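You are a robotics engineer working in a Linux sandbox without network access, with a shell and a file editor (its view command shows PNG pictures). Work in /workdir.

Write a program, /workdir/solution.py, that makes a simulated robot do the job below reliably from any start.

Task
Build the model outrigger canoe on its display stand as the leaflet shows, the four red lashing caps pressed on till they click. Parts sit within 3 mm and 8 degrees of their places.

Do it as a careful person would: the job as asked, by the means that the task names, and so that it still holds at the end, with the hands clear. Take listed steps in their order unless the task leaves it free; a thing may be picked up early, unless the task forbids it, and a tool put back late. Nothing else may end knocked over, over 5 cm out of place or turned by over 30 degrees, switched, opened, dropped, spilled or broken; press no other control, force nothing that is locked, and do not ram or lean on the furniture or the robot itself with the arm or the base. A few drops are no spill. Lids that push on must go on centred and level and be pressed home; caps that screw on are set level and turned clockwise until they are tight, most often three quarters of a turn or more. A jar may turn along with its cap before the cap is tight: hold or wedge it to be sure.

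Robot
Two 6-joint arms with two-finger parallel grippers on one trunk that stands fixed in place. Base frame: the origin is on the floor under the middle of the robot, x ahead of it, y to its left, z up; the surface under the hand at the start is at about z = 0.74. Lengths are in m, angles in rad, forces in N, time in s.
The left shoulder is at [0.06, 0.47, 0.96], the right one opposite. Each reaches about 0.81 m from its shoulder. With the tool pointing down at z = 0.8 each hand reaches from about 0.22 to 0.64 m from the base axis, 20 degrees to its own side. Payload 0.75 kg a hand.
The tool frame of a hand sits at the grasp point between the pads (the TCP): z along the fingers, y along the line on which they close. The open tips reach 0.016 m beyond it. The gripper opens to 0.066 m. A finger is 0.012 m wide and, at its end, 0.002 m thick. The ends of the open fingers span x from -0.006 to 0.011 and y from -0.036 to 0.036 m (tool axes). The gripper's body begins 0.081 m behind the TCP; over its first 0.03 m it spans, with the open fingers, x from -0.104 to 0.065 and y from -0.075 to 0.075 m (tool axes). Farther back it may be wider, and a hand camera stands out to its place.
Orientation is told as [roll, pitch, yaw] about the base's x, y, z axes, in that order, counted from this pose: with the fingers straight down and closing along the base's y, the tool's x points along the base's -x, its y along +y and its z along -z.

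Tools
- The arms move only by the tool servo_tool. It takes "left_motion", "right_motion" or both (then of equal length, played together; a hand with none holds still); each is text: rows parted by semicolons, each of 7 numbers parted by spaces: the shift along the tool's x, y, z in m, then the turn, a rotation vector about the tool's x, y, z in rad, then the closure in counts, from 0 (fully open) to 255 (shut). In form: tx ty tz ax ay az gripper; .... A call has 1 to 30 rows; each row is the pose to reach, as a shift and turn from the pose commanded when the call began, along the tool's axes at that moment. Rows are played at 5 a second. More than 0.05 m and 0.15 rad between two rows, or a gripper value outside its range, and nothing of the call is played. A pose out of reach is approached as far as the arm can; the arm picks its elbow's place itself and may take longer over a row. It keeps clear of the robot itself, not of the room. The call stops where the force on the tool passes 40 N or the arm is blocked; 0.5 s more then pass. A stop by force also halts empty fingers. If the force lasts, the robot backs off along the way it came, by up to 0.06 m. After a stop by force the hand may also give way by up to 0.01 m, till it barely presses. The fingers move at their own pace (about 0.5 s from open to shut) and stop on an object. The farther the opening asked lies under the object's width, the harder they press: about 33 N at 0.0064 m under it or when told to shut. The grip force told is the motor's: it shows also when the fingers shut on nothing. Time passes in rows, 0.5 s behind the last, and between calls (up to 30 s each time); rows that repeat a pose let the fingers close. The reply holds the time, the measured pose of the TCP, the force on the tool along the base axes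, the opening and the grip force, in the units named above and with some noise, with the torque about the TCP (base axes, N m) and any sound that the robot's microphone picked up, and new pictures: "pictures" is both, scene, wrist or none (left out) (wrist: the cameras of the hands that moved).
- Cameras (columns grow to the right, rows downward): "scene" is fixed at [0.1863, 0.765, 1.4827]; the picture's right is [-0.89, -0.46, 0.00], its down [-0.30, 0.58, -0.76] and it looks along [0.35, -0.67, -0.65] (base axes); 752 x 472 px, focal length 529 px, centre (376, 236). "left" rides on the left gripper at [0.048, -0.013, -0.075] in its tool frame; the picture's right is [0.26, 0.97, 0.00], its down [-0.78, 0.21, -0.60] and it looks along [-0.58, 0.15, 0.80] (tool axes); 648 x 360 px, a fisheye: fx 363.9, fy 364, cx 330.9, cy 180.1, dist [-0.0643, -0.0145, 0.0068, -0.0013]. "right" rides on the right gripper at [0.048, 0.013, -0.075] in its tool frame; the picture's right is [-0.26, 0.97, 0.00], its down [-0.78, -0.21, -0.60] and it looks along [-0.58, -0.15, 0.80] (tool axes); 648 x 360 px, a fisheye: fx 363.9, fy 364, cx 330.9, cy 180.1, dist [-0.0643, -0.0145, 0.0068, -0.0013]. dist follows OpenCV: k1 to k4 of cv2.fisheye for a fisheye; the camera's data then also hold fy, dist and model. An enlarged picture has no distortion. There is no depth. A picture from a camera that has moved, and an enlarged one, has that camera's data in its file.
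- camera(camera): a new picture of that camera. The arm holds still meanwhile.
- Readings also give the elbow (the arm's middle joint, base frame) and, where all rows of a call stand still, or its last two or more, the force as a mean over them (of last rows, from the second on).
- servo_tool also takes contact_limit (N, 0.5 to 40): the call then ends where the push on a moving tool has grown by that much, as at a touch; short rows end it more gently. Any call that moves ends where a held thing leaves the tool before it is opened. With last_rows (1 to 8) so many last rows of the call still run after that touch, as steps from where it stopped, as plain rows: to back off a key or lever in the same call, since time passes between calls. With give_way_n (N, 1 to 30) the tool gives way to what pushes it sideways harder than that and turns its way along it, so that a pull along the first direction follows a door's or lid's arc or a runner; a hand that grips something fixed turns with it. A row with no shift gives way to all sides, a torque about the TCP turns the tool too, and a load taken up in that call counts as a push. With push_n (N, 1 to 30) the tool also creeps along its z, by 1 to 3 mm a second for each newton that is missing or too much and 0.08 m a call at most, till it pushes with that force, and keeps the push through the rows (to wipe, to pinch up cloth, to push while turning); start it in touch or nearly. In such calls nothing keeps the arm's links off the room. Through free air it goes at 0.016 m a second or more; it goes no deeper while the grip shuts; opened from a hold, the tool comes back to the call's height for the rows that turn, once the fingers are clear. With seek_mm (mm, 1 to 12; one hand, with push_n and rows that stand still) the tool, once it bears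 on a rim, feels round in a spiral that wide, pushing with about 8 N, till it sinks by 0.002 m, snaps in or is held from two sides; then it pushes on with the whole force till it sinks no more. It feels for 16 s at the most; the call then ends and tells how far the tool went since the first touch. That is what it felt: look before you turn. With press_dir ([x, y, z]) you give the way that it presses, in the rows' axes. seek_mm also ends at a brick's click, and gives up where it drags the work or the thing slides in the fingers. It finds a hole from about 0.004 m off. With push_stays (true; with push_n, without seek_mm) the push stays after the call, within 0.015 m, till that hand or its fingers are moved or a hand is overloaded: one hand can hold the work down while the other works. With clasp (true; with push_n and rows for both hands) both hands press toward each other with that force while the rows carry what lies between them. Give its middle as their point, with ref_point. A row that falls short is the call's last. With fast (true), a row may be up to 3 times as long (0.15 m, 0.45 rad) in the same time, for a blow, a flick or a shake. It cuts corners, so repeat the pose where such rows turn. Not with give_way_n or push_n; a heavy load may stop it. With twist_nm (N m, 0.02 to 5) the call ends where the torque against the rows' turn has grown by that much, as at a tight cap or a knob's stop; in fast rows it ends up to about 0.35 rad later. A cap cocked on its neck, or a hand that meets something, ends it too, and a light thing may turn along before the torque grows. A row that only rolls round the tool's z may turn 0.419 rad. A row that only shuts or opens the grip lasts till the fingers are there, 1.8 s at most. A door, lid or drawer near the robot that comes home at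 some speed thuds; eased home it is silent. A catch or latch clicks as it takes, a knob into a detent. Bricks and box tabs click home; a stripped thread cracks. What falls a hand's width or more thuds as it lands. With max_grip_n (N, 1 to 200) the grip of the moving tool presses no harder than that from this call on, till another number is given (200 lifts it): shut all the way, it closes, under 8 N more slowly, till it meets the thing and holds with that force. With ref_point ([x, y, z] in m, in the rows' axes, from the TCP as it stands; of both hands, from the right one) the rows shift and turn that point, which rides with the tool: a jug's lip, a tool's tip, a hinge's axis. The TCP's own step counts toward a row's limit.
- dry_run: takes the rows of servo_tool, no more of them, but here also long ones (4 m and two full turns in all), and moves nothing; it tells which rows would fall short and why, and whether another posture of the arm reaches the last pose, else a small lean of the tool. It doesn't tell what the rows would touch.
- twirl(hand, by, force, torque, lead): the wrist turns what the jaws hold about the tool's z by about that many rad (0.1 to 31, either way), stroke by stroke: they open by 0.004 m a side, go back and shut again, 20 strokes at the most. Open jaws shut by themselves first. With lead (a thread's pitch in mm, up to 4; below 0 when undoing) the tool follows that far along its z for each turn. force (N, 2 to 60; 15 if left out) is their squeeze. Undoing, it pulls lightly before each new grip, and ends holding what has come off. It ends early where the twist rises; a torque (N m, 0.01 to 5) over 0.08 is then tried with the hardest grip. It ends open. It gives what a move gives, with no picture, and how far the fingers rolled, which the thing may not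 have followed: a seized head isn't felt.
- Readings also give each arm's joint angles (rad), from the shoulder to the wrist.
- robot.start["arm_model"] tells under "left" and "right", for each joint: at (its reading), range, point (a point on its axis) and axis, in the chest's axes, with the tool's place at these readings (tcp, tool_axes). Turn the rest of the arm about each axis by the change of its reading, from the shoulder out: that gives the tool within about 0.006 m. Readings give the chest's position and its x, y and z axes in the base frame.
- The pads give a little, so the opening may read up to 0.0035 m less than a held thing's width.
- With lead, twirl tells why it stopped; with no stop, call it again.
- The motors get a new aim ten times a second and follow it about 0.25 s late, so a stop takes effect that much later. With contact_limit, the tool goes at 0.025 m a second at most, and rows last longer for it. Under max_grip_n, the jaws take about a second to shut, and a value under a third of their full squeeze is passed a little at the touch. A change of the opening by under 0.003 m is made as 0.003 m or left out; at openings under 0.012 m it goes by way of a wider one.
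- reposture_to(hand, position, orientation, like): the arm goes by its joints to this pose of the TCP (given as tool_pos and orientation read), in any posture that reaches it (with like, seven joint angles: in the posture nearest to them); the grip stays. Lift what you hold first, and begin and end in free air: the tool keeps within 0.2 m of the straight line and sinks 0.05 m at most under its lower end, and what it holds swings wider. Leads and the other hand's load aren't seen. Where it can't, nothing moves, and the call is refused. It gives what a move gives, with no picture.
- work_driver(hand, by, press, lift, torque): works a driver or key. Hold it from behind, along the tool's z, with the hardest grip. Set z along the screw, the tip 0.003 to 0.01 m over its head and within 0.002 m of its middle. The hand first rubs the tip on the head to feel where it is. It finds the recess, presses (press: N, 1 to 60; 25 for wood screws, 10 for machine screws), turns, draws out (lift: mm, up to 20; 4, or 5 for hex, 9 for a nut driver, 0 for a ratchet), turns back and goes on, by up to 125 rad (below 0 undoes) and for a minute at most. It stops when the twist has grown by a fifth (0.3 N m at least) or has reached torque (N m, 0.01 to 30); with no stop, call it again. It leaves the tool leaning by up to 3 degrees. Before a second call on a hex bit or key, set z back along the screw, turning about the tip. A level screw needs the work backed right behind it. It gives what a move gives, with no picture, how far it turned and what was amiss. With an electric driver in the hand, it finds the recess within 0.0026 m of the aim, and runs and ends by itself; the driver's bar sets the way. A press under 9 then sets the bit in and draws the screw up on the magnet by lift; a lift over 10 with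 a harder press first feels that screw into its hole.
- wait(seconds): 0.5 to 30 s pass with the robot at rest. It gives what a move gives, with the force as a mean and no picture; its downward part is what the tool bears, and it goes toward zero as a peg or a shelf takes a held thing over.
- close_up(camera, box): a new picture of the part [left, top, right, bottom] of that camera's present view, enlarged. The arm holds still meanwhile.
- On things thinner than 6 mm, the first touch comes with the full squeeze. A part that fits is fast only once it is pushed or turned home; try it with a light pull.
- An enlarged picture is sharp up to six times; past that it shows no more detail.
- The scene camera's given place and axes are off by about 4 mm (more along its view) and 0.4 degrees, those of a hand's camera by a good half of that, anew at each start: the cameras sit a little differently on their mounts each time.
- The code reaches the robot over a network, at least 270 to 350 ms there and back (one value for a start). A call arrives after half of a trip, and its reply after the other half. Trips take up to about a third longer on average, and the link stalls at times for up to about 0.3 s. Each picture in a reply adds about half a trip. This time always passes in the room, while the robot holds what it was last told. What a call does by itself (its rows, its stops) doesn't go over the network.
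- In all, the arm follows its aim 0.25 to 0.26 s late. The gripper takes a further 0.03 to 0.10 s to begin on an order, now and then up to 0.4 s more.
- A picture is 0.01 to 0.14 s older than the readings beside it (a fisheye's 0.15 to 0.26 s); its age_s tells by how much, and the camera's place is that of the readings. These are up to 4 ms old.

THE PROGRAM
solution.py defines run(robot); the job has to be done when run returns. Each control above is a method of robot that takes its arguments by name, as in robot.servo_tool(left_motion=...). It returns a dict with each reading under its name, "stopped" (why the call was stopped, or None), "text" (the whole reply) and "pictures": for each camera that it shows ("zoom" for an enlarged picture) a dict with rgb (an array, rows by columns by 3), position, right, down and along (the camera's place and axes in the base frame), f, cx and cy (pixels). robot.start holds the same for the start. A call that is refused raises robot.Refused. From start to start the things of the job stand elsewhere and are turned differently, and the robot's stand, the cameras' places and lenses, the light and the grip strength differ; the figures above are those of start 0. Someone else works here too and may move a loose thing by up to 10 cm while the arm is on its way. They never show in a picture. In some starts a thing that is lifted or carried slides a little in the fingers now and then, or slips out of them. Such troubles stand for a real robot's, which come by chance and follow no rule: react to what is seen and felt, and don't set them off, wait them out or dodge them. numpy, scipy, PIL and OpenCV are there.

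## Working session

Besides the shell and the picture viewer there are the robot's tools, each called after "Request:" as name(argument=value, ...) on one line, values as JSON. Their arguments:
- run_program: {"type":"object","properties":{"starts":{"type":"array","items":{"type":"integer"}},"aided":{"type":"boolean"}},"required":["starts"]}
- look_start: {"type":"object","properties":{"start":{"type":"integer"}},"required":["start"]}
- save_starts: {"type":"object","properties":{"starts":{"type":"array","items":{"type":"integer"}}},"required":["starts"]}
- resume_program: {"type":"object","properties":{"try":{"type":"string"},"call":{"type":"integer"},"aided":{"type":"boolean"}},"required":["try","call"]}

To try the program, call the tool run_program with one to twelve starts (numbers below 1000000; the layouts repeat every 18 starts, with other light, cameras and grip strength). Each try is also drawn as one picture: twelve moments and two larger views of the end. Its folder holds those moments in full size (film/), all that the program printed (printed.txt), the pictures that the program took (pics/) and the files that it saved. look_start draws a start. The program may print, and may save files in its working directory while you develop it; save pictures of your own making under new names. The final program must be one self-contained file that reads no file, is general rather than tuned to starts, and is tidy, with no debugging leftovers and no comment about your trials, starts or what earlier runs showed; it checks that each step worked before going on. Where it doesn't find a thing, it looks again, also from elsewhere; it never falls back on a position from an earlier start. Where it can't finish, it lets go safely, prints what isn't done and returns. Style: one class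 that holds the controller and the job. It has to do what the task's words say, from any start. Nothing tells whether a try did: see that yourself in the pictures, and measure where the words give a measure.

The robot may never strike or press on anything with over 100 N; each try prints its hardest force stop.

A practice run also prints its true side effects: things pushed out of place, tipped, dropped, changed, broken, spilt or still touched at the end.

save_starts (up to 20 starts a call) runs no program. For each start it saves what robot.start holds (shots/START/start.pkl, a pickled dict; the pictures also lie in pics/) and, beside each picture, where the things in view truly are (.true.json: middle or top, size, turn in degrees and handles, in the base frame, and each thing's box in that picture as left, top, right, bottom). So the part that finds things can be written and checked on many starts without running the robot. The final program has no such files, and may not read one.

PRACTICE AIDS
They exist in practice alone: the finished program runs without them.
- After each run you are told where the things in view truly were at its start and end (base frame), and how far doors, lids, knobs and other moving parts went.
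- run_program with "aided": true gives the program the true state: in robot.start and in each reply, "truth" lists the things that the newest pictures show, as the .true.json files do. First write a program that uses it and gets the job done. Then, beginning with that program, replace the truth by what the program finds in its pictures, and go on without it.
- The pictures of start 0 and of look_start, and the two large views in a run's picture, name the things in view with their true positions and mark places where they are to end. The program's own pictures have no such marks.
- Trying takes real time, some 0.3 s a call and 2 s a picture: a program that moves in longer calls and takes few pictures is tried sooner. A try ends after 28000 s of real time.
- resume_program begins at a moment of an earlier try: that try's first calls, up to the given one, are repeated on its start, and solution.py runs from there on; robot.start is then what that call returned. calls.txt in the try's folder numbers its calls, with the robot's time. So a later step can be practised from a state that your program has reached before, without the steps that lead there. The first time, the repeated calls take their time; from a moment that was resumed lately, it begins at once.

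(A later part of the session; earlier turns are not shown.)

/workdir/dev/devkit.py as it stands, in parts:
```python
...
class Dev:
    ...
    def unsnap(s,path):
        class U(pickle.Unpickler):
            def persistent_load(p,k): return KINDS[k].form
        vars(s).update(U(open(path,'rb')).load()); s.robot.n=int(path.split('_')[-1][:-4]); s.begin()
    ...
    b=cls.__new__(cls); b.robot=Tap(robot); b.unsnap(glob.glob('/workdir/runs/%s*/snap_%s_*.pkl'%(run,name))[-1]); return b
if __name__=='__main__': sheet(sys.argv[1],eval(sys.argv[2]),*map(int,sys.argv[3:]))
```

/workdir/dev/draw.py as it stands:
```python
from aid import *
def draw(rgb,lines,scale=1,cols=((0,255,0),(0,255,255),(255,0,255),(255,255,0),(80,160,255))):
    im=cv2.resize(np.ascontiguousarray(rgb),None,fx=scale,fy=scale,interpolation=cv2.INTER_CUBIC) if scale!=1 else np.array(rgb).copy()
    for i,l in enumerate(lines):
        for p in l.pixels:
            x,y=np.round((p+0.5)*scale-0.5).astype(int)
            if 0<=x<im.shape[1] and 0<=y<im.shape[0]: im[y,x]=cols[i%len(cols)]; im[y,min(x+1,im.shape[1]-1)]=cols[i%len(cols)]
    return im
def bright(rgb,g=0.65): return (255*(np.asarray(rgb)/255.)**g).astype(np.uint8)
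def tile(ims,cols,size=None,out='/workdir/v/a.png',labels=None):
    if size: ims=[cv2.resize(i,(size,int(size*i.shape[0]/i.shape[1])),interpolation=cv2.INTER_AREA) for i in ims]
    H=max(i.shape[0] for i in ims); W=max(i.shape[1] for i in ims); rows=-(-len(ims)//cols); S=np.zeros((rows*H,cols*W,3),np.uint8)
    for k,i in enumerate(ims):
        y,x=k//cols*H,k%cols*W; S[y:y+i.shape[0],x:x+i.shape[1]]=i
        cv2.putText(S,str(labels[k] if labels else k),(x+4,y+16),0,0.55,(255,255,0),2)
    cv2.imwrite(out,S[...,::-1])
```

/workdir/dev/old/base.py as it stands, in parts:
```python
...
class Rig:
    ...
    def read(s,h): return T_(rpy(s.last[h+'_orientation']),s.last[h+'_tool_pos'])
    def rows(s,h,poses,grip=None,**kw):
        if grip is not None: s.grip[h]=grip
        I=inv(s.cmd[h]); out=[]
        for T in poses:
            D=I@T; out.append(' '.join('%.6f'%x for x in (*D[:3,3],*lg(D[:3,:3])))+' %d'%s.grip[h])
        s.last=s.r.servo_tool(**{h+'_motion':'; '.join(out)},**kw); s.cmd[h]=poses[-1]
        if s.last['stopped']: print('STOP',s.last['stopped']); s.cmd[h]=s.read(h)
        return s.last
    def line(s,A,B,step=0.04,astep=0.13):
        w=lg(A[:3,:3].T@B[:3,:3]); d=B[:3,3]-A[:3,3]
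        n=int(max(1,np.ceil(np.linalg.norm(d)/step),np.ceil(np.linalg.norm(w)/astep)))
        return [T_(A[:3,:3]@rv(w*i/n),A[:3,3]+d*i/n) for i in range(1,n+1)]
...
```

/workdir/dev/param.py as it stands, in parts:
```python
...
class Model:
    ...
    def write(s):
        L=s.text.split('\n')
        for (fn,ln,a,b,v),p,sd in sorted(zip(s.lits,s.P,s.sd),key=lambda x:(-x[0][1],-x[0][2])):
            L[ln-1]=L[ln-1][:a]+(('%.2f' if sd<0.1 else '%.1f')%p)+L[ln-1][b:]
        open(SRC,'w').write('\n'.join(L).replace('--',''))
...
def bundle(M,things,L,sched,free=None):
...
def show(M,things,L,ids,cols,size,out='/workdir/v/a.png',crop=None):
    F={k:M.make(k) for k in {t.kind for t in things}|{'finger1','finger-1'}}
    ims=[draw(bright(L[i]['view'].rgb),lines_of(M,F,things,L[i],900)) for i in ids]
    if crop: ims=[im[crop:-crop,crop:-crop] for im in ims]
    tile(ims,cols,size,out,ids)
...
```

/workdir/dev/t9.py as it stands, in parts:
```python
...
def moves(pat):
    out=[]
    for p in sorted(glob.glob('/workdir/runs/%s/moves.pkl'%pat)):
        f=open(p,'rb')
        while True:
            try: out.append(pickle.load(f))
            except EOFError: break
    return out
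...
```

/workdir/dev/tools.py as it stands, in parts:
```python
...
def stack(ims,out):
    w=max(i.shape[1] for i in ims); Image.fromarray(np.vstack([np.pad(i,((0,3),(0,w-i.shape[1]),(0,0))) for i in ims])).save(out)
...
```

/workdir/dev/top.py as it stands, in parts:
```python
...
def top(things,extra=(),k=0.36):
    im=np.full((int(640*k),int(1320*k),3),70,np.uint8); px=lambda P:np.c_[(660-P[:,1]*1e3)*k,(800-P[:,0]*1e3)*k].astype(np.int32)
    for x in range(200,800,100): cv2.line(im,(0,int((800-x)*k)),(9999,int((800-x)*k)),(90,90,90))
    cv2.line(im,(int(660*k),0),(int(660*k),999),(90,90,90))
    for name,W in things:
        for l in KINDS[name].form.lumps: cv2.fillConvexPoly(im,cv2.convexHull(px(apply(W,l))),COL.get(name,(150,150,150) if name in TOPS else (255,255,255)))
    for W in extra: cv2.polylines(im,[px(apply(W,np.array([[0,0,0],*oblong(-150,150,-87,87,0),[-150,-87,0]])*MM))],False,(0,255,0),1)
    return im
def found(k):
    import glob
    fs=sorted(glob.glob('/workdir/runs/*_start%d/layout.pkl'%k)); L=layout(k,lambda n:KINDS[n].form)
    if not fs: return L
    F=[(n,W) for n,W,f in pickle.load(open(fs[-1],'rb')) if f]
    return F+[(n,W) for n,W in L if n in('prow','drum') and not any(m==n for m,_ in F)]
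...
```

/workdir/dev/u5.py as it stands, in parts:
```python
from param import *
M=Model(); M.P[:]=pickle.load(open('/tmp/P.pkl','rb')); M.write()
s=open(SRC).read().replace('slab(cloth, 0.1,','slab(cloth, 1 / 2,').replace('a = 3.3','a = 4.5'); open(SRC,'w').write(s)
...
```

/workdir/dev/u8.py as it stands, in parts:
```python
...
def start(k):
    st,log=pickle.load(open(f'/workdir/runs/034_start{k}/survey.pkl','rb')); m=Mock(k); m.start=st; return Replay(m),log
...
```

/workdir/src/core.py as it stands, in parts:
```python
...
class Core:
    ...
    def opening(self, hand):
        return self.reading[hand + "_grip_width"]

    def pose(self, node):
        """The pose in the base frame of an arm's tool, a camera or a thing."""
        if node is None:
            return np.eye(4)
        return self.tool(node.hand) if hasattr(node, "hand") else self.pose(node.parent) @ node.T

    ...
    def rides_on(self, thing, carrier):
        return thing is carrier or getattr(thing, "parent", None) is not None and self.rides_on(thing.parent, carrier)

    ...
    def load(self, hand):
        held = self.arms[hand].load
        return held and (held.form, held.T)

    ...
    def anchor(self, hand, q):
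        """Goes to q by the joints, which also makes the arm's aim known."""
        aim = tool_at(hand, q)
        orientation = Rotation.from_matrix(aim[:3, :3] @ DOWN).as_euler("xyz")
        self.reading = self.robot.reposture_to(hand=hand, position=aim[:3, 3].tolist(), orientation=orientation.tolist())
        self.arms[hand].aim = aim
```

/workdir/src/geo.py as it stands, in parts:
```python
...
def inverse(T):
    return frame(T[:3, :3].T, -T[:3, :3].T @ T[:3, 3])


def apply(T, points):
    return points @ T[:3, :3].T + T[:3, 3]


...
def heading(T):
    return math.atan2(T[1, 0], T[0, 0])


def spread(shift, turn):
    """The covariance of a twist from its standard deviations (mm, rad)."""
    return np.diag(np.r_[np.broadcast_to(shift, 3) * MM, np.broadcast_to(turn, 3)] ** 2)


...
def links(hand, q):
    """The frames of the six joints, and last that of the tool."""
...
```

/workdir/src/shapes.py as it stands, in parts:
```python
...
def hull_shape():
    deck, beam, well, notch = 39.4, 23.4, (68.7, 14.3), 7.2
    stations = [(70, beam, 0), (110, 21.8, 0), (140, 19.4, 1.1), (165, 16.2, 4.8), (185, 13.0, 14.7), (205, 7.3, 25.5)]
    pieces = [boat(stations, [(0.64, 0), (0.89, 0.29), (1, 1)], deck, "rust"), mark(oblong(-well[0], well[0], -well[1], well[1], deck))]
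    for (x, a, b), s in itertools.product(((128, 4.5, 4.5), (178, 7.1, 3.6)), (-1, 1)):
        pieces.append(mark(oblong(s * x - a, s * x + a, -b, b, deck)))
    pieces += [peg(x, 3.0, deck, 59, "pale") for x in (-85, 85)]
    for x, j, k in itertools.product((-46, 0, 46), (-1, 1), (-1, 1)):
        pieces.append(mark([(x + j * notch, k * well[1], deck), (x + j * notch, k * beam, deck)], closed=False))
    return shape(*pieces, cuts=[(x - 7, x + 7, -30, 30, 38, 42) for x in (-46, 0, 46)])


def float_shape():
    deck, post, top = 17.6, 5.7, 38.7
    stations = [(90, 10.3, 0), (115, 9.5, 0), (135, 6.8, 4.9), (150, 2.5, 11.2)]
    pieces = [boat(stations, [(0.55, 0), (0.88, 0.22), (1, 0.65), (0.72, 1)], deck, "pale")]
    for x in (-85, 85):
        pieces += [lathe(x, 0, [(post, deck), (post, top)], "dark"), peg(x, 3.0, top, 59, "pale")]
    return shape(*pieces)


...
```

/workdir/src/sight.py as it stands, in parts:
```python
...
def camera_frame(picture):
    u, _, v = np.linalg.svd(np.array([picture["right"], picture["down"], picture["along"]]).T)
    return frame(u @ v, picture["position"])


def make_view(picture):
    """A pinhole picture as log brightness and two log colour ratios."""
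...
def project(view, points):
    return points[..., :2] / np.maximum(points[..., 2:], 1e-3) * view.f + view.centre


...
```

```bash
cd /workdir/runs; cut -c1-130 036_start0/log.txt | sed -n '/MISSING/,$p' | grep -v -e "  down" -e sighted -e "  try" -e confirm -e known| awk 'length>0' | head -40; cd ../dev; python devkit.py 036_start10 "[90,91,272,273]" 4 480; cat param.py
```

```text
[68 126s] MISSING []
[68 126s] ----- 1 float
[68 126s] plan 1.72 left [24.  0.  9.] [-0.407  0.    -0.914] None
[75 139s] grip float left 19.3 20.6
[80 149s]   insp [0.71 0.63] [0.65 0.69] rel [-0.5 -1.3 26.5  0.5  0.8  0.2]
[84 152s]   insp [0.7  0.58] [0.65 0.71] rel [ 1.  -0.3 14.9  0.1 -0.1  0.1]
[86 157s]   trimmed 2 [ 0.3 -0.8  0.  -0.4 -0.1 -0.1] 4.4
[91 160s]   insp [0.72 0.53] [0.55 0.7 ] rel [-0.6 -0.6  1.6 -0.9 -0.   0.1]
[95 166s]   insp [0.69 0.54] [0.5  0.69] rel [-0.9 -0.6  0.9 -0.4  0.2 -0.2]
[95 166s] ----- 2 hull
[95 166s] drag 3.96 -> 1.60
[103 184s] grip stand left 37.2 37.0
[108 194s] drag 2.12 -> 1.65
[115 213s] grip stand left 37.2 37.0
[120 223s] drag 1.94 -> 1.60
[120 223s] plan 2.18 left [23.  0. 25.] [-0.588  0.    -0.809] None
[127 242s] grip hull left 45.9 45.5
[132 253s]   insp [0.76 0.69] [0.71 0.62] rel [-5.   1.1 20.2 -0.4  2.5  0. ]
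[136 257s]   insp [0.76 0.71] [0.72 0.55] rel [-0.4 -0.4 10.4 -0.1  0.2 -0. ]
[136 257s]   trimmed 0 [ 0.3 -0.6  0.  -0.2  0.   0.1] -1.4
[141 262s]   insp [0.77 0.7 ] [0.8  0.54] rel [-0.8 -1.  -1.5 -0.4 -0.2 -0.2]
[145 267s]   insp [0.77 0.69] [0.78 0.56] rel [-0.5 -1.1 -1.5  0.2 -0.3 -0.3]
[145 267s] drag 1.94 -> 1.80
[145 267s] ----- 3 seat
[145 267s] plan inf left [ 0.  0. 14.] [ 0. -0.  1.] None
[145 267s] SETBACK no way to take the seat to its place
[145 267s] plan inf left [ 0.  0. 14.] [ 0. -0.  1.] None
[145 267s] SETBACK no way to take the seat to its place
[145 267s] plan inf left [ 0.  0. 14.] [ 0. -0.  1.] None
[145 267s] SETBACK no way to take the seat to its place
[145 267s] plan inf left [ 0.  0. 14.] [ 0. -0.  1.] None
[145 267s] SETBACK no way to take the seat to its place
[145 267s] plan inf left [ 0.  0. 14.] [ 0. -0.  1.] None
[145 267s] SETBACK no way to take the seat to its place
[145 267s] plan inf left [ 0.  0. 14.] [ 0. -0.  1.] None
[145 267s] SETBACK no way to take the seat to its place
[145 267s] plan inf left [ 0.  0. 14.] [ 0. -0.  1.] None
[145 267s] SETBACK no way to take the seat to its place
[145 267s] Traceback (most recent call last):
  File "/workdir/dev/exp6.py", line 13, in run
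"""shapes.py with its float literals as free parameters"""
from draw import *
import ast,forms as FM
SRC='/workdir/src/shapes.py'
class Model:
    def __init__(s):
        s.text=open(SRC).read(); tree=ast.parse(s.text); s.lits=[]
        class V(ast.NodeTransformer):
            def visit_FunctionDef(v,n): v.fn=n.name; return v.generic_visit(n)
            def visit_Constant(v,n):
                if isinstance(n.value,float):
                    s.lits.append((v.fn,n.lineno,n.col_offset,n.end_col_offset,n.value))
                    return ast.copy_location(ast.parse('P[%d]'%(len(s.lits)-1),mode='eval').body,n)
                return n
        V.fn=''; s.code=compile(ast.fix_missing_locations(V().visit(tree)),'s','exec')
        s.P=np.array([l[4] for l in s.lits]); s.P0=s.P.copy(); s.ns={'P':s.P}; exec(s.code,s.ns)
        s.sd=np.array([0.03 if l[0] in('hull_shape','float_shape') and 0<l[4]<1 and round(l[4],1)!=l[4] else 1.5 for l in s.lits]); s.dep={}
    def make(s,n):
        return s.ns['finger_shape'](int(n[6:])) if n.startswith('finger') else s.ns[n+'_shape']()
    def build(s,n):
        f=s.make(n); s.ns['shape']=lambda *p,cuts=():np.concatenate([x.edges for x in p]); f.D={}
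        for i in s.dep.get(n,range(len(s.P))):
            s.P[i]+=1e-3; D=(s.make(n)[:,:2]-f.edges[:,:2])/1e-3; s.P[i]-=1e-3
            if np.abs(D).max()>1e-7: f.D[i]=D
        s.dep[n]=list(f.D); s.ns['shape']=FM.shape; return f
    def write(s):
        L=s.text.split('\n')
        for (fn,ln,a,b,v),p,sd in sorted(zip(s.lits,s.P,s.sd),key=lambda x:(-x[0][1],-x[0][2])):
            L[ln-1]=L[ln-1][:a]+(('%.2f' if sd<0.1 else '%.1f')%p)+L[ln-1][b:]
        open(SRC,'w').write('\n'.join(L).replace('--',''))
def ray(e,px,z):
    v=make_view(e['pic']); d=e['Tc'][:3,:3]@np.r_[(np.array(px)-v.centre)/v.f,1]; o=e['Tc'][:3,3]; return o+d*(z-o[2])/d[2]
def lines_of(M,F,things,e,count=260):
    v=e['view']; back=inverse(e['Tc']); items=[(t,F[t.kind],back@t.T) for t in things if t.set==e['set']]
    fing=[(F['finger%d'%k],inverse(e['mount'])@frame(p=Y*k*e['w']/2),3*MM) for k in(-1,1)]; out=[]
    for t,f,T in items:
        c=apply(T,f.centre)
        if c[2]<0.02 or norm(c)>0.3+3*f.radius or (np.abs(project(v,c)-324)>324+1.2*v.f*f.radius/c[2]).any(): continue
        near=[(g,W,0) for u,g,W in items if u is not t and norm(np.cross(apply(W,g.centre),unit(c)))<g.radius+1.5*f.radius]
        l=outline(v,f,T,near+fing,count)
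        if len(l.points)>5: l.T=T; l.t=t; out.append(l)
    return out
def bundle(M,things,L,sched,free=None):
    n=len(M.P)+6*len(things)+6*len(L)
    for i,t in enumerate(things): t.at=len(M.P)+6*i
    for reach,width,fp in sched:
        F={k:M.build(k) for k in {t.kind for t in things}|{'finger1','finger-1'}}; H=np.zeros((n,n)); g=np.zeros(n); sc=[]
        sd=M.sd*fp*np.array([1 if free is None or any(l[0].startswith(k) for k in free) else 1e-4 for l in M.lits])+1e-6
        k=np.arange(len(M.P)); H[k,k]=1/sd**2; g[k]=(M.P0-M.P)/sd**2*0.3
        for t in things:
            I=np.linalg.inv(t.S); b=slice(t.at,t.at+6); H[b,b]+=I; g[b]+=I@untwist(inverse(t.T)@t.T0)
        for j,e in enumerate(L):
            c=len(M.P)+6*len(things)+6*j; b=slice(c,c+6); I=np.linalg.inv(spread(5,0.015)); H[b,b]+=I; g[b]+=I@untwist(inverse(e['Tc'])@e['Tc0']); v=e['view']; e['H']=np.zeros((6,6)); s=[]
            for l in lines_of(M,F,things,e):
                rows=np.einsum('ni,nij->nj',l.normals,pixel_motion(v,l.points)); f=F[l.t.kind]
                off,tr=nearest_crossing(*crossings(v,l.pixels,l.normals,reach),np.zeros(len(rows)),width); s.append(tr)
                loc=rows[:,:3]@l.T[:3,:3]; ids=list(f.D)
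                Jp=np.array([((f.D[i][l.edge,0]*(1-l.share[:,None])+f.D[i][l.edge,1]*l.share[:,None])*loc).sum(1) for i in ids]).reshape(len(ids),len(rows)).T
                J=np.c_[Jp,rows@adjoint(l.T),-rows]; idx=np.r_[ids,l.t.at+np.arange(6),c+np.arange(6)].astype(int)
                w=tr/(4+4*(0.25*MM*v.f/l.points[:,2])**2); H[np.ix_(idx,idx)]+=(J.T*w)@J; g[idx]+=(J.T*w)@off; e['H']+=(rows.T*w)@rows
            e['score']=np.concatenate(s).mean() if s else 0; sc.append(e['score'])
        d=np.linalg.solve(H,g); M.P+=d[:len(M.P)]
        for t in things: t.T=t.T@twist(d[t.at:t.at+6])
        for j,e in enumerate(L): c=len(M.P)+6*len(things)+6*j; e['Tc']=e['Tc']@twist(d[c:c+6])
        print(reach,width,'score %.3f min %.2f'%(np.mean(sc),np.min(sc)))
    M.C=np.linalg.inv(H); return F
def coarse(M,F,things,e,kinds=None,S=spread(4,0.01)):
    ls=[l for l in lines_of(M,F,things,e,120) if kinds is None or l.t.kind in kinds]
    if not ls: return
    P=np.concatenate([l.points for l in ls]); d=hunt(e['view'],np.concatenate([l.pixels for l in ls]),np.concatenate([l.normals for l in ls]),-pixel_motion(e['view'],P),S); e['Tc']=e['Tc']@twist(d)
def show(M,things,L,ids,cols,size,out='/workdir/v/a.png',crop=None):
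    F={k:M.make(k) for k in {t.kind for t in things}|{'finger1','finger-1'}}
    ims=[draw(bright(L[i]['view'].rgb),lines_of(M,F,things,L[i],900)) for i in ids]
    if crop: ims=[im[crop:-crop,crop:-crop] for im in ims]
    tile(ims,cols,size,out,ids)
def save(things,L,name='/workdir/dev/b.pkl'): pickle.dump((things,[{k:v for k,v in e.items() if k!='view'} for e in L]),open(name,'wb'))
def load(name='/workdir/dev/b.pkl'):
    things,L=pickle.load(open(name,'rb'))
    for e in L: e['view']=make_view(e['pic'])
    return things,L
```

View /workdir/v/a.png

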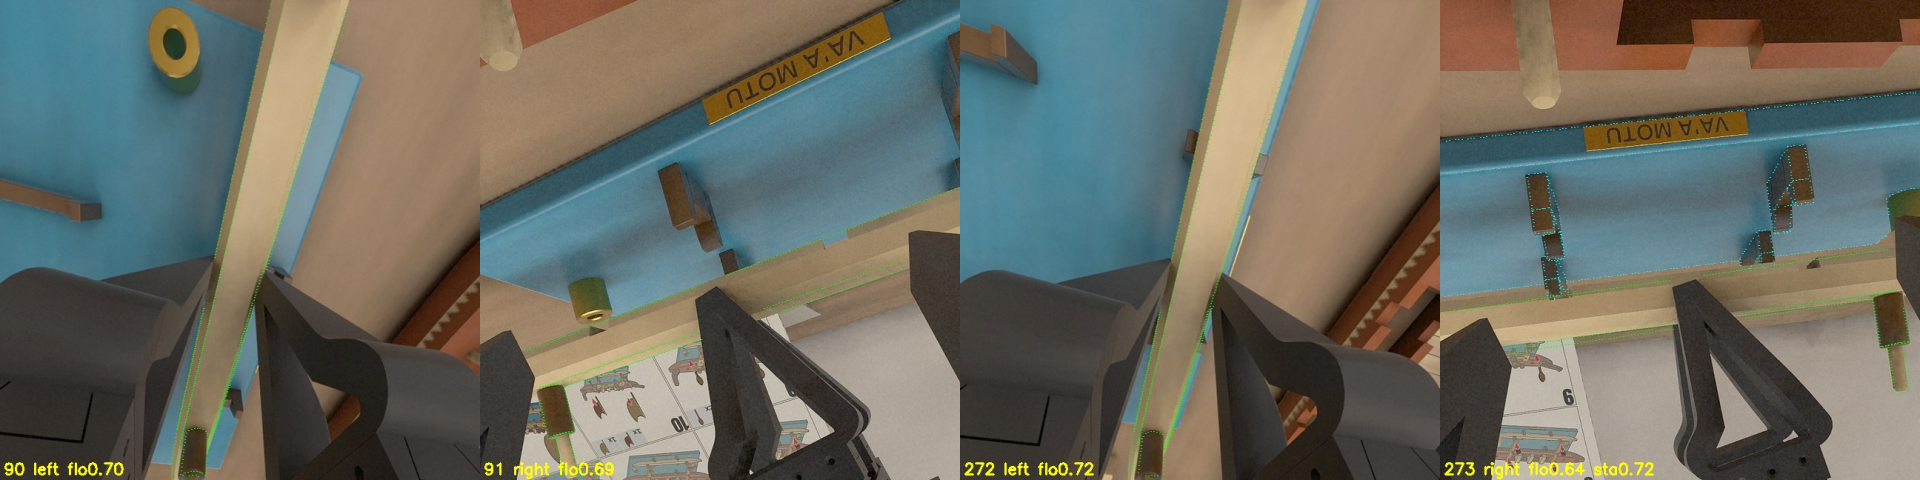

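```bash
cd /workdir/dev; export OMP_NUM_THREADS=1 OPENBLAS_NUM_THREADS=1; cat > f1.py <<'EOF'
from aid import *
import glob
def Gw(hand,q):
    J=np.array([(links(hand,q+1e-5*np.eye(6)[i])[4][:3,3]-links(hand,q)[4][:3,3])/1e-5 for i in range(3)]); return J
for f in sorted(glob.glob('/workdir/runs/%s*/moves.pkl'%sys.argv[1])):
    fh=open(f,'rb'); rows=[]
    while True:
        try: m=pickle.load(fh)
        except EOFError: break
        q=m['q']; rows.append((m['hand'],q,Gw(m['hand'],q)@m['F'],q-m['aims'][-1],norm(m['F']),m['n']))
    for h in HANDS:
        R=[r for r in rows if r[0]==h]; tau=np.array([r[2] for r in R]); e=np.array([r[3] for r in R])
        print(f[14:25],h,len(R),np.percentile(tau,[3,97],axis=0).T.round(1).tolist(),'corr',[round(np.corrcoef(tau[:,i],e[:,i])[0,1],2) for i in range(3)],'min q3 %.2f'%min(r[1][2] for r in R))
    if 'start12' in f:
        for r in rows[-10:]: print(r[5],r[1],r[2],r[3]*1e3,r[4])
EOF
python f1.py 036; python f1.py 035
```

```text
036_start0/ left 56 [[-1.2, 0.8], [-3.3, 5.6], [-2.1, 2.2]] corr [np.float64(0.68), np.float64(0.94), np.float64(0.68)] min q3 0.70
036_start0/ right 13 [[-0.6, 0.3], [-2.4, 3.6], [-1.9, 2.3]] corr [np.float64(0.6), np.float64(0.88), np.float64(0.96)] min q3 0.93
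036_start10 left 157 [[-0.8, 0.5], [-11.0, 4.6], [-6.2, 2.2]] corr [np.float64(0.71), np.float64(0.9), np.float64(0.75)] min q3 0.87
036_start10 right 293 [[-0.8, 0.7], [-4.2, 4.6], [-2.1, 2.3]] corr [np.float64(0.46), np.float64(0.63), np.float64(0.64)] min q3 0.51
036_start12 left 28 [[-0.5, 0.5], [-2.8, 3.4], [-2.0, 1.9]] corr [np.float64(0.39), np.float64(0.91), np.float64(0.84)] min q3 0.72
036_start12 right 55 [[-0.7, 0.8], [-2.7, 5.1], [-2.1, 2.7]] corr [np.float64(0.46), np.float64(0.66), np.float64(0.57)] min q3 0.71
160 [ 1.08   0.615  1.67  -1.433  0.533  1.493] [ 0.218 -2.789  1.345] [-5.818  6.382 14.001  0.394  1.978  4.756] 14.723111084278347
163 [0.581 1.092 0.729 0.459 0.912 2.145] [-0.357  0.841 -0.179] [ -5.013  77.789 -14.259  -3.067  16.328   8.399] 7.629547824084989
164 [0.581 1.09  0.732 0.458 0.919 2.15 ] [0.084 0.3   0.094] [-5.271 92.065 -6.195  3.76  -3.423 -9.991] 0.8660254037844386
165 [0.581 1.086 0.744 0.458 0.912 2.149] [-0.459  0.682 -0.46 ] [ -5.209  87.591   6.195   3.483  -2.09  -10.959] 9.851395840184273
166 [0.581 1.083 0.725 0.453 0.931 2.16 ] [-0.005 11.838  4.45 ] [-4.84  84.909 -0.655 -1.497  8.615 -0.677] 26.967758527545442
167 [ 1.079  0.618  1.665 -1.439  0.534  1.499] [-0.138  1.846  0.23 ] [-0.687 24.823  5.653 -2.207  1.279  4.286] 5.293392107146419
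170 [0.581 1.077 0.726 0.45  0.929 2.156] [-0.082 -0.166  1.734] [ -3.234  38.144  -8.259 -21.125  23.999  14.709] 22.942318976075633
171 [0.581 1.078 0.724 0.46  0.927 2.159] [-0.644  0.365 -0.554] [-2.627 75.843 -4.259 -3.712  3.076 -6.016] 9.396275858019495
172 [0.582 1.075 0.724 0.449 0.929 2.168] [ 0.398  0.565 -0.282] [-0.699 73.465 -4.384 -5.636  0.039  3.103] 7.2180329730474355
173 [0.582 1.074 0.743 0.454 0.921 2.157] [-0.019  0.664 -1.142] [ 1.319 71.952 13.82  -9.748 -2.733  1.619] 18.06599014723522
036_start4/ left 253 [[-0.9, 0.7], [-7.3, 5.4], [-4.1, 2.9]] corr [np.float64(0.53), np.float64(0.93), np.float64(0.49)] min q3 0.56
036_start4/ right 29 [[-0.6, 0.7], [-2.6, 3.6], [-2.2, 2.4]] corr [np.float64(0.46), np.float64(0.94), np.float64(0.92)] min q3 0.73
035_start1/ left 19 [[-0.5, 0.4], [-2.1, 2.7], [-1.8, 2.2]] corr [np.float64(-0.01), np.float64(0.85), np.float64(0.76)] min q3 0.80
035_start1/ right 19 [[-0.5, 0.4], [-2.8, 3.6], [-1.7, 1.9]] corr [np.float64(0.54), np.float64(0.84), np.float64(0.68)] min q3 0.69
035_start11 left 18 [[-0.7, 0.4], [-2.3, 3.6], [-2.0, 2.0]] corr [np.float64(0.47), np.float64(0.91), np.float64(0.83)] min q3 0.95
035_start11 right 17 [[-0.5, 0.5], [-2.5, 4.0], [-1.8, 1.9]] corr [np.float64(0.58), np.float64(0.93), np.float64(0.91)] min q3 0.96
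035_start13 left 13 [[-0.6, 0.5], [-2.1, 3.0], [-2.1, 2.0]] corr [np.float64(0.42), np.float64(0.95), np.float64(0.81)] min q3 0.95
035_start13 right 12 [[-0.2, 0.5], [-2.2, 3.5], [-2.2, 2.1]] corr [np.float64(0.32), np.float64(0.81), np.float64(0.76)] min q3 0.97
035_start15 left 16 [[-0.8, 0.4], [-2.5, 4.7], [-2.1, 2.5]] corr [np.float64(0.65), np.float64(0.93), np.float64(0.83)] min q3 0.73
035_start15 right 15 [[-0.5, 0.5], [-2.8, 3.8], [-2.1, 1.9]] corr [np.float64(0.49), np.float64(0.93), np.float64(0.85)] min q3 0.87
035_start16 left 10 [[-0.6, 0.7], [-2.2, 3.7], [-2.2, 1.8]] corr [np.float64(0.53), np.float64(0.94), np.float64(0.82)] min q3 0.96
035_start16 right 10 [[-0.3, 0.6], [-2.2, 3.6], [-1.7, 1.6]] corr [np.float64(0.21), np.float64(0.84), np.float64(0.11)] min q3 0.90
035_start5/ left 19 [[-0.5, 0.4], [-2.4, 3.2], [-1.9, 1.7]] corr [np.float64(0.61), np.float64(0.88), np.float64(0.88)] min q3 0.94
035_start5/ right 17 [[-0.5, 0.5], [-2.3, 3.7], [-1.8, 2.5]] corr [np.float64(0.75), np.float64(0.87), np.float64(0.7)] min q3 0.61
```

```bash
cd /workdir/dev; export OMP_NUM_THREADS=1 OPENBLAS_NUM_THREADS=1; python - <<'EOF'
from top import *
for k in range(18):
    L=found(k); print(k,*['%s(%d,%d,%d)'%(n[:2],*(apply(W,KINDS[n].form.centre)[:2]*1e3),np.degrees(heading(W))) for n,W in L if n in('stand','hull','float','prow','large_sail')],'far',[(n[:4],*(W[:2,3]*1e3).round().astype(int).tolist()) for n,W in L if min(norm((W[:3,3]-SHOULDER[h])[:2]) for h in HANDS)>0.61 and n not in('stand','prow')])
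tile([top(found(k)) for k in range(18)],4)
EOF
```

```text
0 st(607,41,-77) hu(369,-17,-95) fl(448,33,-90) la(620,396,-89) pr(394,271,66) far [('boom', 638, -247), ('seat', 641, -192), ('seat', 682, -399)]
1 st(644,93,-94) hu(409,67,-92) fl(485,118,-94) la(659,444,-89) pr(563,315,-90) far [('smal', 662, 364), ('boom', 716, -239)]
2 st(568,50,-90) hu(359,63,91) fl(431,82,-90) pr(336,328,-85) la(610,443,-90) far [('seat', 693, -200), ('drum', 684, 310)]
3 st(577,109,-98) hu(368,100,-90) fl(432,100,-86) pr(551,402,-114) la(610,492,-90) far [('boom', 657, -235), ('seat', 682, -152)]
4 st(528,57,-89) hu(328,38,93) fl(393,81,89) la(565,450,-89) pr(522,236,158) far [('boom', 607, -140)]
5 st(663,181,-4) hu(366,140,87) fl(443,172,88) la(606,495,-89) pr(671,480,-141) far [('boom', 659, -52), ('cap', 579, 41), ('cap', 697, -356)]
6 st(491,2,-89) hu(278,-104,-91) fl(340,6,-92) pr(396,520,170) la(510,393,-90) far []
7 st(536,15,-94) hu(318,0,-90) fl(384,29,-89) pr(259,120,95) la(560,393,-90) far []
8 st(568,0,-90) hu(356,25,-90) fl(430,36,-83) pr(555,184,-5) la(610,393,-90) far [('boom', 662, -245), ('drum', 645, 224)]
9 st(633,111,-96) hu(413,52,-90) fl(475,74,-86) pr(424,334,166) la(660,443,-90) far [('boom', 674, -139), ('seat', 546, -96)]
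10 st(523,45,-84) hu(302,129,88) fl(378,10,83) la(560,445,-90) pr(285,523,171) far []
11 st(550,-10,72) hu(322,73,92) fl(392,44,89) la(569,435,-90) pr(411,544,-113) far []
12 st(526,-48,-103) hu(310,-57,88) fl(379,-50,-89) la(561,324,-91) pr(295,324,-134) far []
13 st(652,102,176) hu(324,61,90) fl(414,63,101) la(565,441,-90) pr(326,528,-163) far []
14 st(532,70,-88) hu(322,91,-88) fl(400,71,-92) pr(532,574,-29) la(560,443,-90) far [('tiki', 674, 332)]
15 st(512,-13,-90) hu(302,-10,98) fl(386,-5,89) la(562,387,-89) pr(657,75,-145) far [('drum', 678, 348), ('seat', 655, -230)]
16 st(519,-76,-91) hu(298,-109,89) fl(364,-29,91) la(564,294,-89) pr(675,-153,88) far [('cap', 657, -289)]
17 st(536,84,-95) hu(312,164,-94) fl(397,128,-91) pr(293,427,-124) la(560,443,-90) far [('seat', 628, -117)]
```

View /workdir/v/a.png

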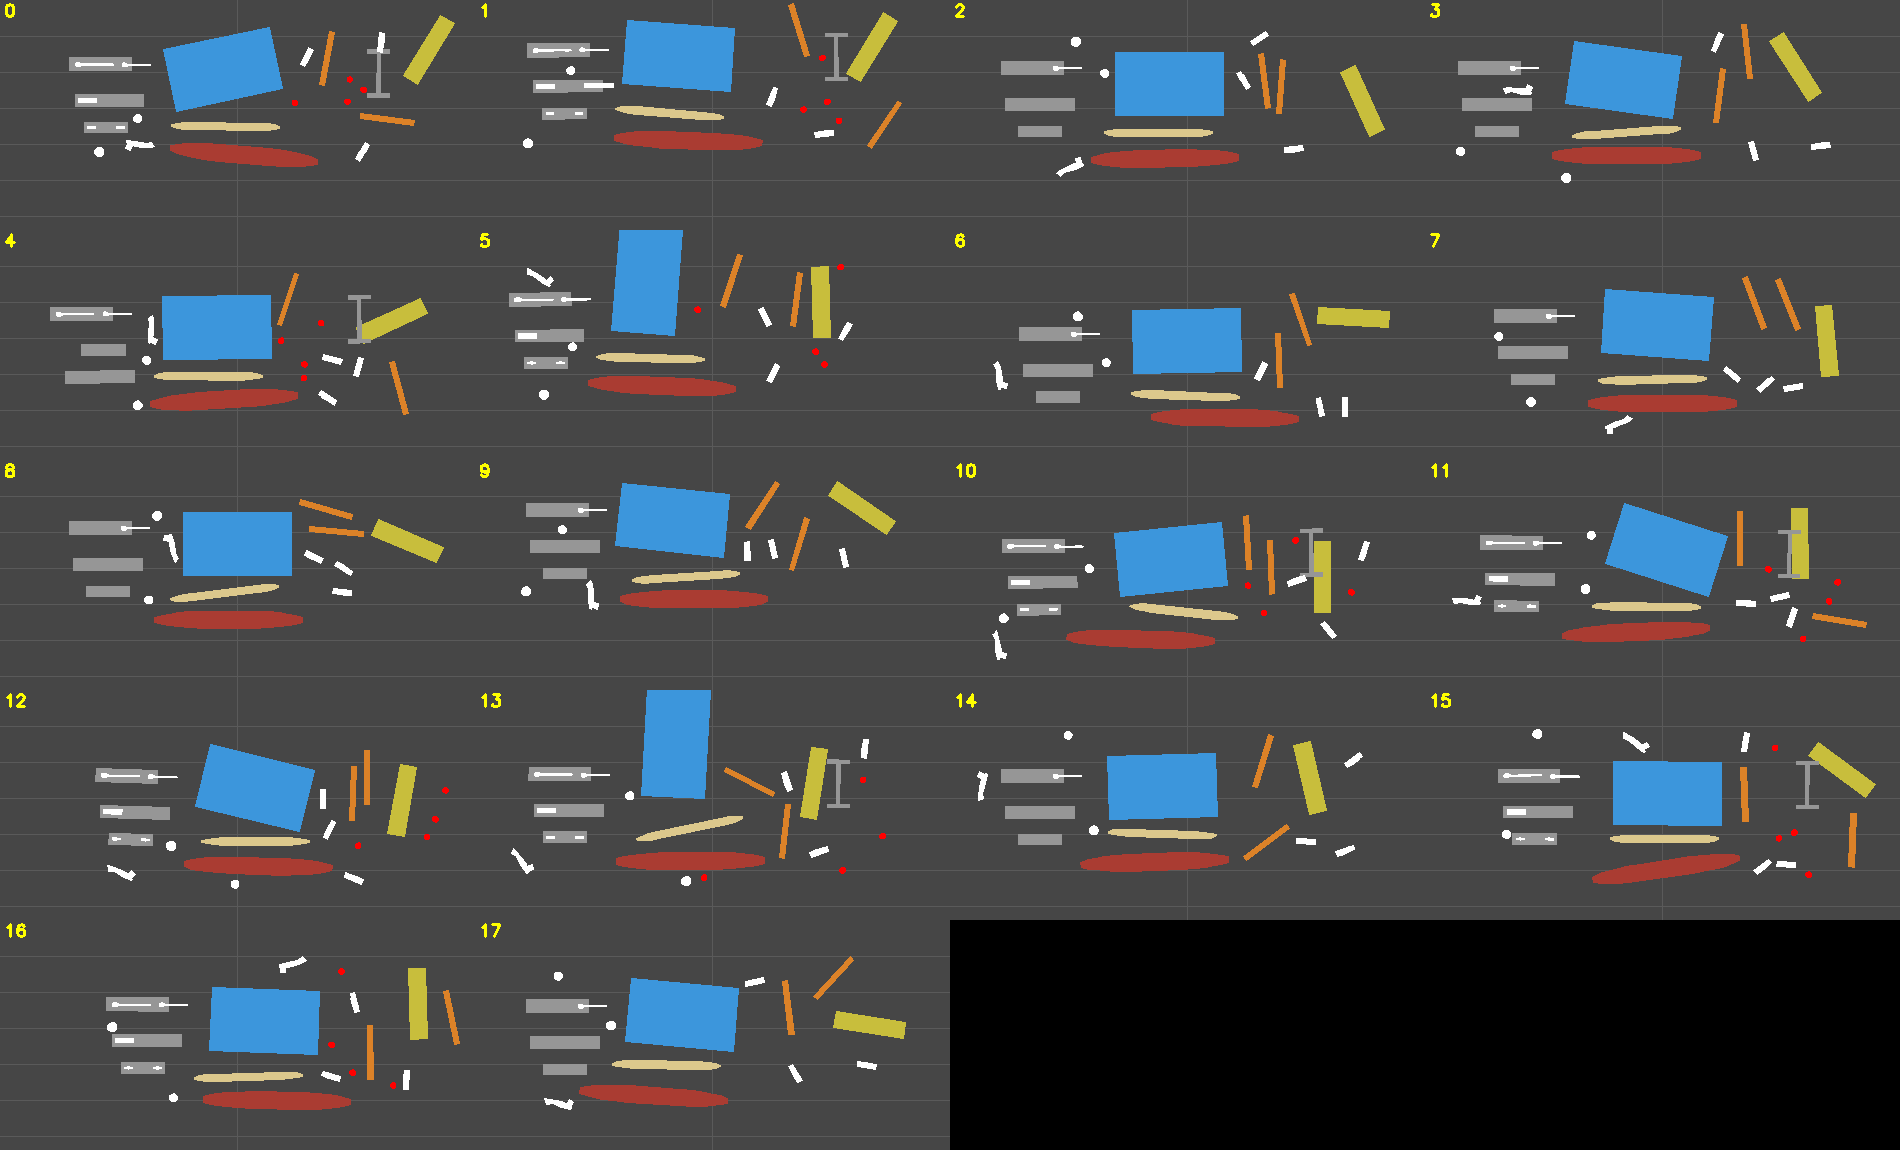

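```bash
cd /workdir/dev; export OMP_NUM_THREADS=1 OPENBLAS_NUM_THREADS=1; python - <<'EOF'
from draw import *
ims=[]
for k in (1,9,6,7,3,12):
    s=pickle.load(open(f'/workdir/shots/{k}/start.pkl','rb')); p=s['pictures']['scene']; v=make_view(p); B=inverse(camera_frame(p))
    xs=np.arange(0.1,0.9,0.002); ys=np.arange(0.75,-0.75,-0.003)
    P=np.stack(np.broadcast_arrays(xs[::-1,None],ys[None],0.74),-1); px=project(v,apply(B,P)).astype(np.float32)
    im=cv2.remap(bright(v.rgb),px,None,cv2.INTER_LINEAR)
    for x in (0.2,0.3,0.4): cv2.line(im,(0,int((0.898-x)/0.002)),(25,int((0.898-x)/0.002)),(0,255,0))
    ims.append(im)
tile(ims,3,labels=[1,9,6,7,3,12])
EOF
```

```text
(no output)
```

View /workdir/v/a.png

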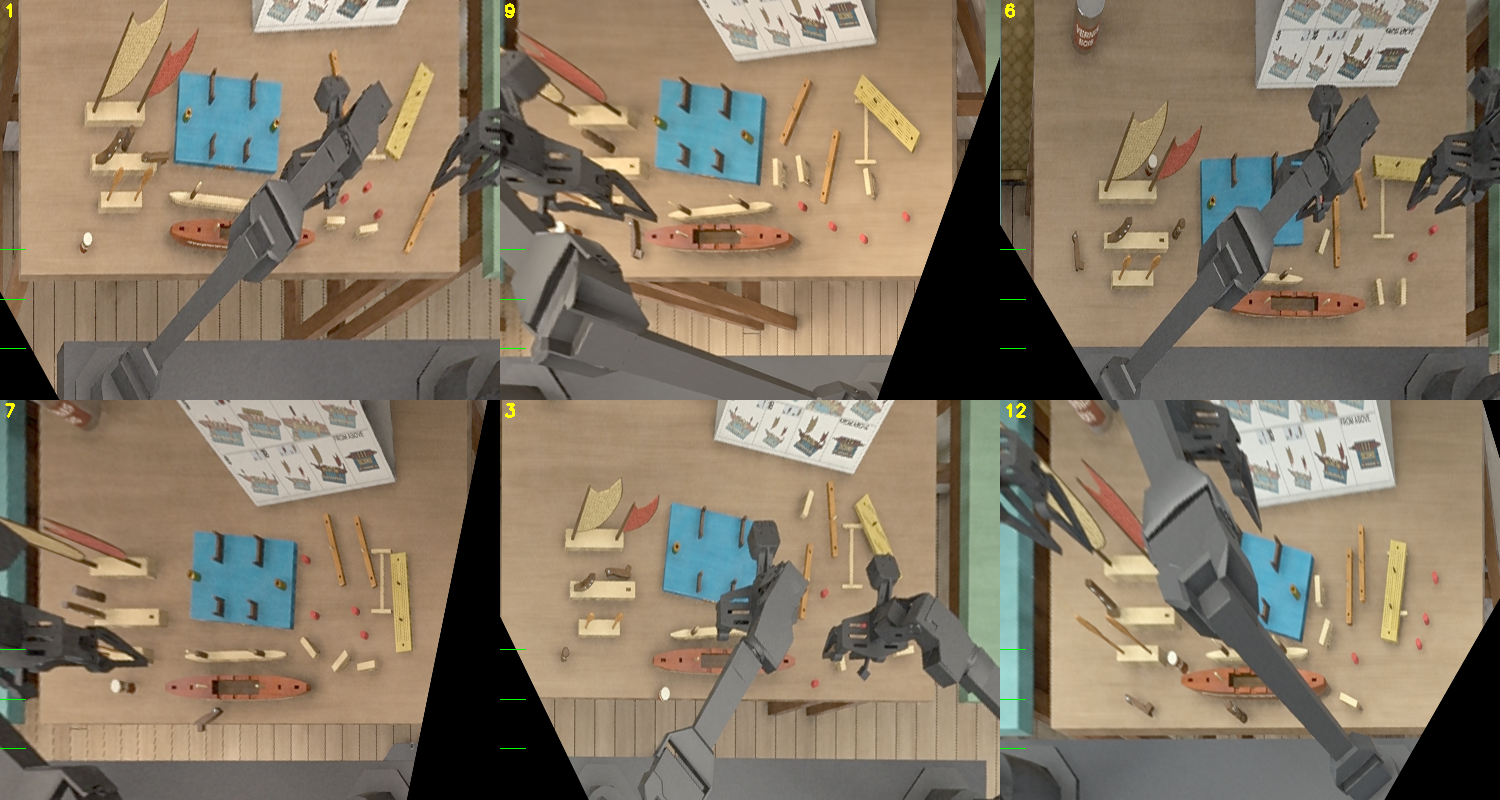

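```bash
cd /workdir/dev; export OMP_NUM_THREADS=1 OPENBLAS_NUM_THREADS=1; cp ../src/shapes.py shapes2.py; cat ../runs/036_start10/pics/091_zoom.json | head -c 600; ls ../runs/036_start10/snap*; python - <<'EOF'
import re
p='/workdir/src/shapes.py'; s=open(p).read()
s=s.replace("deck, post, top = 17.6, 5.7, 38.7","deck, post, top = 16.0, 5.7, 38.7").replace("[(0.55, 0), (0.88, 0.22), (1, 0.65), (0.72, 1)]","[(0.64, 0), (0.89, 0.29), (1, 1)]")
open(p,'w').write(s)
EOF
cat > refit.py <<'EOF'
"""bundle adjustment of the shapes on the pictures of runs"""
from param import *
from devkit import *
from job import *
import glob
def picture(d,n):
    f=glob.glob(d+'/pics/%03d_zoom.json'%n)[0]; j=json.load(open(f)); return dict(rgb=cv2.imread(f[:-4]+'png')[...,::-1].copy(),f=j.get('f',j.get('focal')),cx=j['cx'],cy=j['cy'],position=j['position'])
class E(Dev,Job):
    def begin(s): pass
def from_snaps(pattern):
    things,L=[],[]
    for f in sorted(glob.glob('/workdir/runs/%s/snap_*.pkl'%pattern)):
        b=E.__new__(E); b.robot=Record(); b.unsnap(f); d=os.path.dirname(f); n=b.robot.n; got=0
        for k in (n-1,n):
            if not glob.glob(d+'/pics/%03d_zoom.json'%k) or 'step0' in f: continue
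            pic=picture(d,k); h=min(HANDS,key=lambda h:norm(b.pose(b.arms[h].camera)[:3,3]-pic['position'])); c=b.arms[h].camera
            L.append(dict(pic=pic,view=make_view(pic),Tc=b.pose(c),Tc0=b.pose(c),mount=c.T,w=b.opening(h),set=f)); got=1
        if got: things+=[Record(kind=t.kind,T=b.pose(t),T0=b.pose(t),S=spread(0.01,1e-4) if t.kind=='stand' else spread(1.5,0.01),set=f) for t in b.things if t.found and b.rides_on(t,b.the('stand'))]
    return things,L
def report(M,things):
    for l,p,p0,v in zip(M.lits,M.P,M.P0,np.diag(M.C)):
        if abs(p-p0)>0.25 or abs(p0)<1 and abs(p-p0)>0.02: print(l[0][:-6],l[1],p0,'->',round(p,2),'+-%.2f'%v**0.5,end=' | ')
    rel={}
    for t in things:
        s=[u for u in things if u.set==t.set and u.kind=='stand']
        if s and t is not s[0]: rel.setdefault(t.kind,[]).append(np.abs((inverse(s[0].T)@t.T)[:3,3]*1e3))
    print()
    for k,v in rel.items(): print(k,len(v),np.median(v,0),np.std(v,0))
if __name__=='__main__':
    things,L=from_snaps('036*'); print(len(L)); M=Model(); t0,L0=load(); things+=t0; L+=L0
    bundle(M,things,L,[(9,4,1e-4),(9,4,1),(6,3,1),(5,2,1),(4,1.5,1),(4,1.4,1)],free=['float','hull','stand','seat','boom','cap']); report(M,things)
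    pickle.dump(M.P,open('/tmp/P.pkl','wb')); show(M,things,L,[1,3,5,7,9,11],3,640)
EOF
time python refit.py
```

```text
{"position": [0.52, -0.1654, 0.9075], "right": [-0.8278, -0.5244, -0.199], "down": [-0.2367, 0.0049, 0.9716], "along": [-0.5086, 0.8514, -0.1282], "f": 316.0, "cx": 296.5, "cy": 517.8, "age_s": 0.202}../runs/036_start10/snap_step0_78.pkl
../runs/036_start10/snap_step1_308.pkl
../runs/036_start10/snap_step2_400.pkl
../runs/036_start10/snap_step3_435.pkl
../runs/036_start10/snap_step4_465.pkl
../runs/036_start10/snap_step5_498.pkl
../runs/036_start10/snap_step6_537.pkl
../runs/036_start10/snap_step7_582.pkl
../runs/036_start10/snap_step8_612.pkl
6
9 4 score 0.642 min 0.00
9 4 score 0.653 min 0.00
6 3 score 0.683 min 0.00
5 2 score 0.702 min 0.00
4 1.5 score 0.699 min 0.00
4 1.4 score 0.698 min 0.00
stand 8 24.0 -> 23.73 +-0.24 | stand 8 10.1 -> 9.74 +-0.31 | float 30 16.0 -> 14.52 +-0.08 | float 31 10.3 -> 10.61 +-0.04 | float 31 9.5 -> 9.85 +-0.06 | float 32 0.64 -> 0.69 +-0.01 | float 32 0.29 -> 0.21 +-0.02 | cap 49 7.8 -> 7.49 +-0.05 | 
float 7 [ 0.558 61.661 22.15 ] [ 9.062 25.597  7.734]
hull 6 [ 1.426 56.214 21.209] [ 5.849 54.062  7.872]
seat 14 [46.083 57.872 47.464] [129.073  38.317  19.443]
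boom 7 [85.403  2.77  61.571] [145.021  60.781  27.763]
cap 5 [241.6    54.774   0.202] [69.342 48.041 28.022]
platform 1 [485.908  14.919   3.563] [0. 0. 0.]
tiki 1 [196.785  88.154   0.221] [0. 0. 0.]
drum 1 [223.492 213.224   0.142] [0. 0. 0.]
prow 1 [182.436  30.937   4.915] [0. 0. 0.]
stern 1 [425.154  57.618  19.655] [0. 0. 0.]
paddle 2 [361.296 132.973   3.908] [40.283  0.031  0.053]
large_sail 1 [442.327  42.754   3.943] [0. 0. 0.]
sail_rack 1 [376.405  42.747   0.141] [0. 0. 0.]
post_rack 1 [351.341  57.766   0.101] [0. 0. 0.]
paddle_rack 1 [361.363 133.003   0.141] [0. 0. 0.]
small_sail 1 [311.575  42.794   3.949] [0. 0. 0.]
rail 1 [394.687  20.787   0.157] [0. 0. 0.]
real	0m20.271s
user	0m19.619s
sys	0m0.425s
```

```bash
cd /workdir/runs/036_start10; ls pics | grep png | tr '\n' ' ' | cut -c1-300; ls pics | grep png | tail -3; ls pics | grep -c png; grep -c close_up calls.txt; sed -n 430,436p calls.txt | cut -c1-200
```

```text
000_left.png 000_right.png 000_scene.png 008_zoom.png 009_zoom.png 010_zoom.png 011_zoom.png 012_zoom.png 015_zoom.png 016_zoom.png 017_zoom.png 019_zoom.png 020_zoom.png 021_zoom.png 022_zoom.png 024_zoom.png 025_zoom.png 027_zoom.png 029_zoom.png 030_zoom.png 031_zoom.png 032_zoom.png 033_zoom.png
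752_zoom.png
774_zoom.png
781_zoom.png
279
276
430 965.1 s close_up
431 966.0 s close_up
432 968.8 s servo_tool
433 970.7 s servo_tool
434 971.0 s close_up
435 971.9 s close_up
436 977.2 s servo_tool
```

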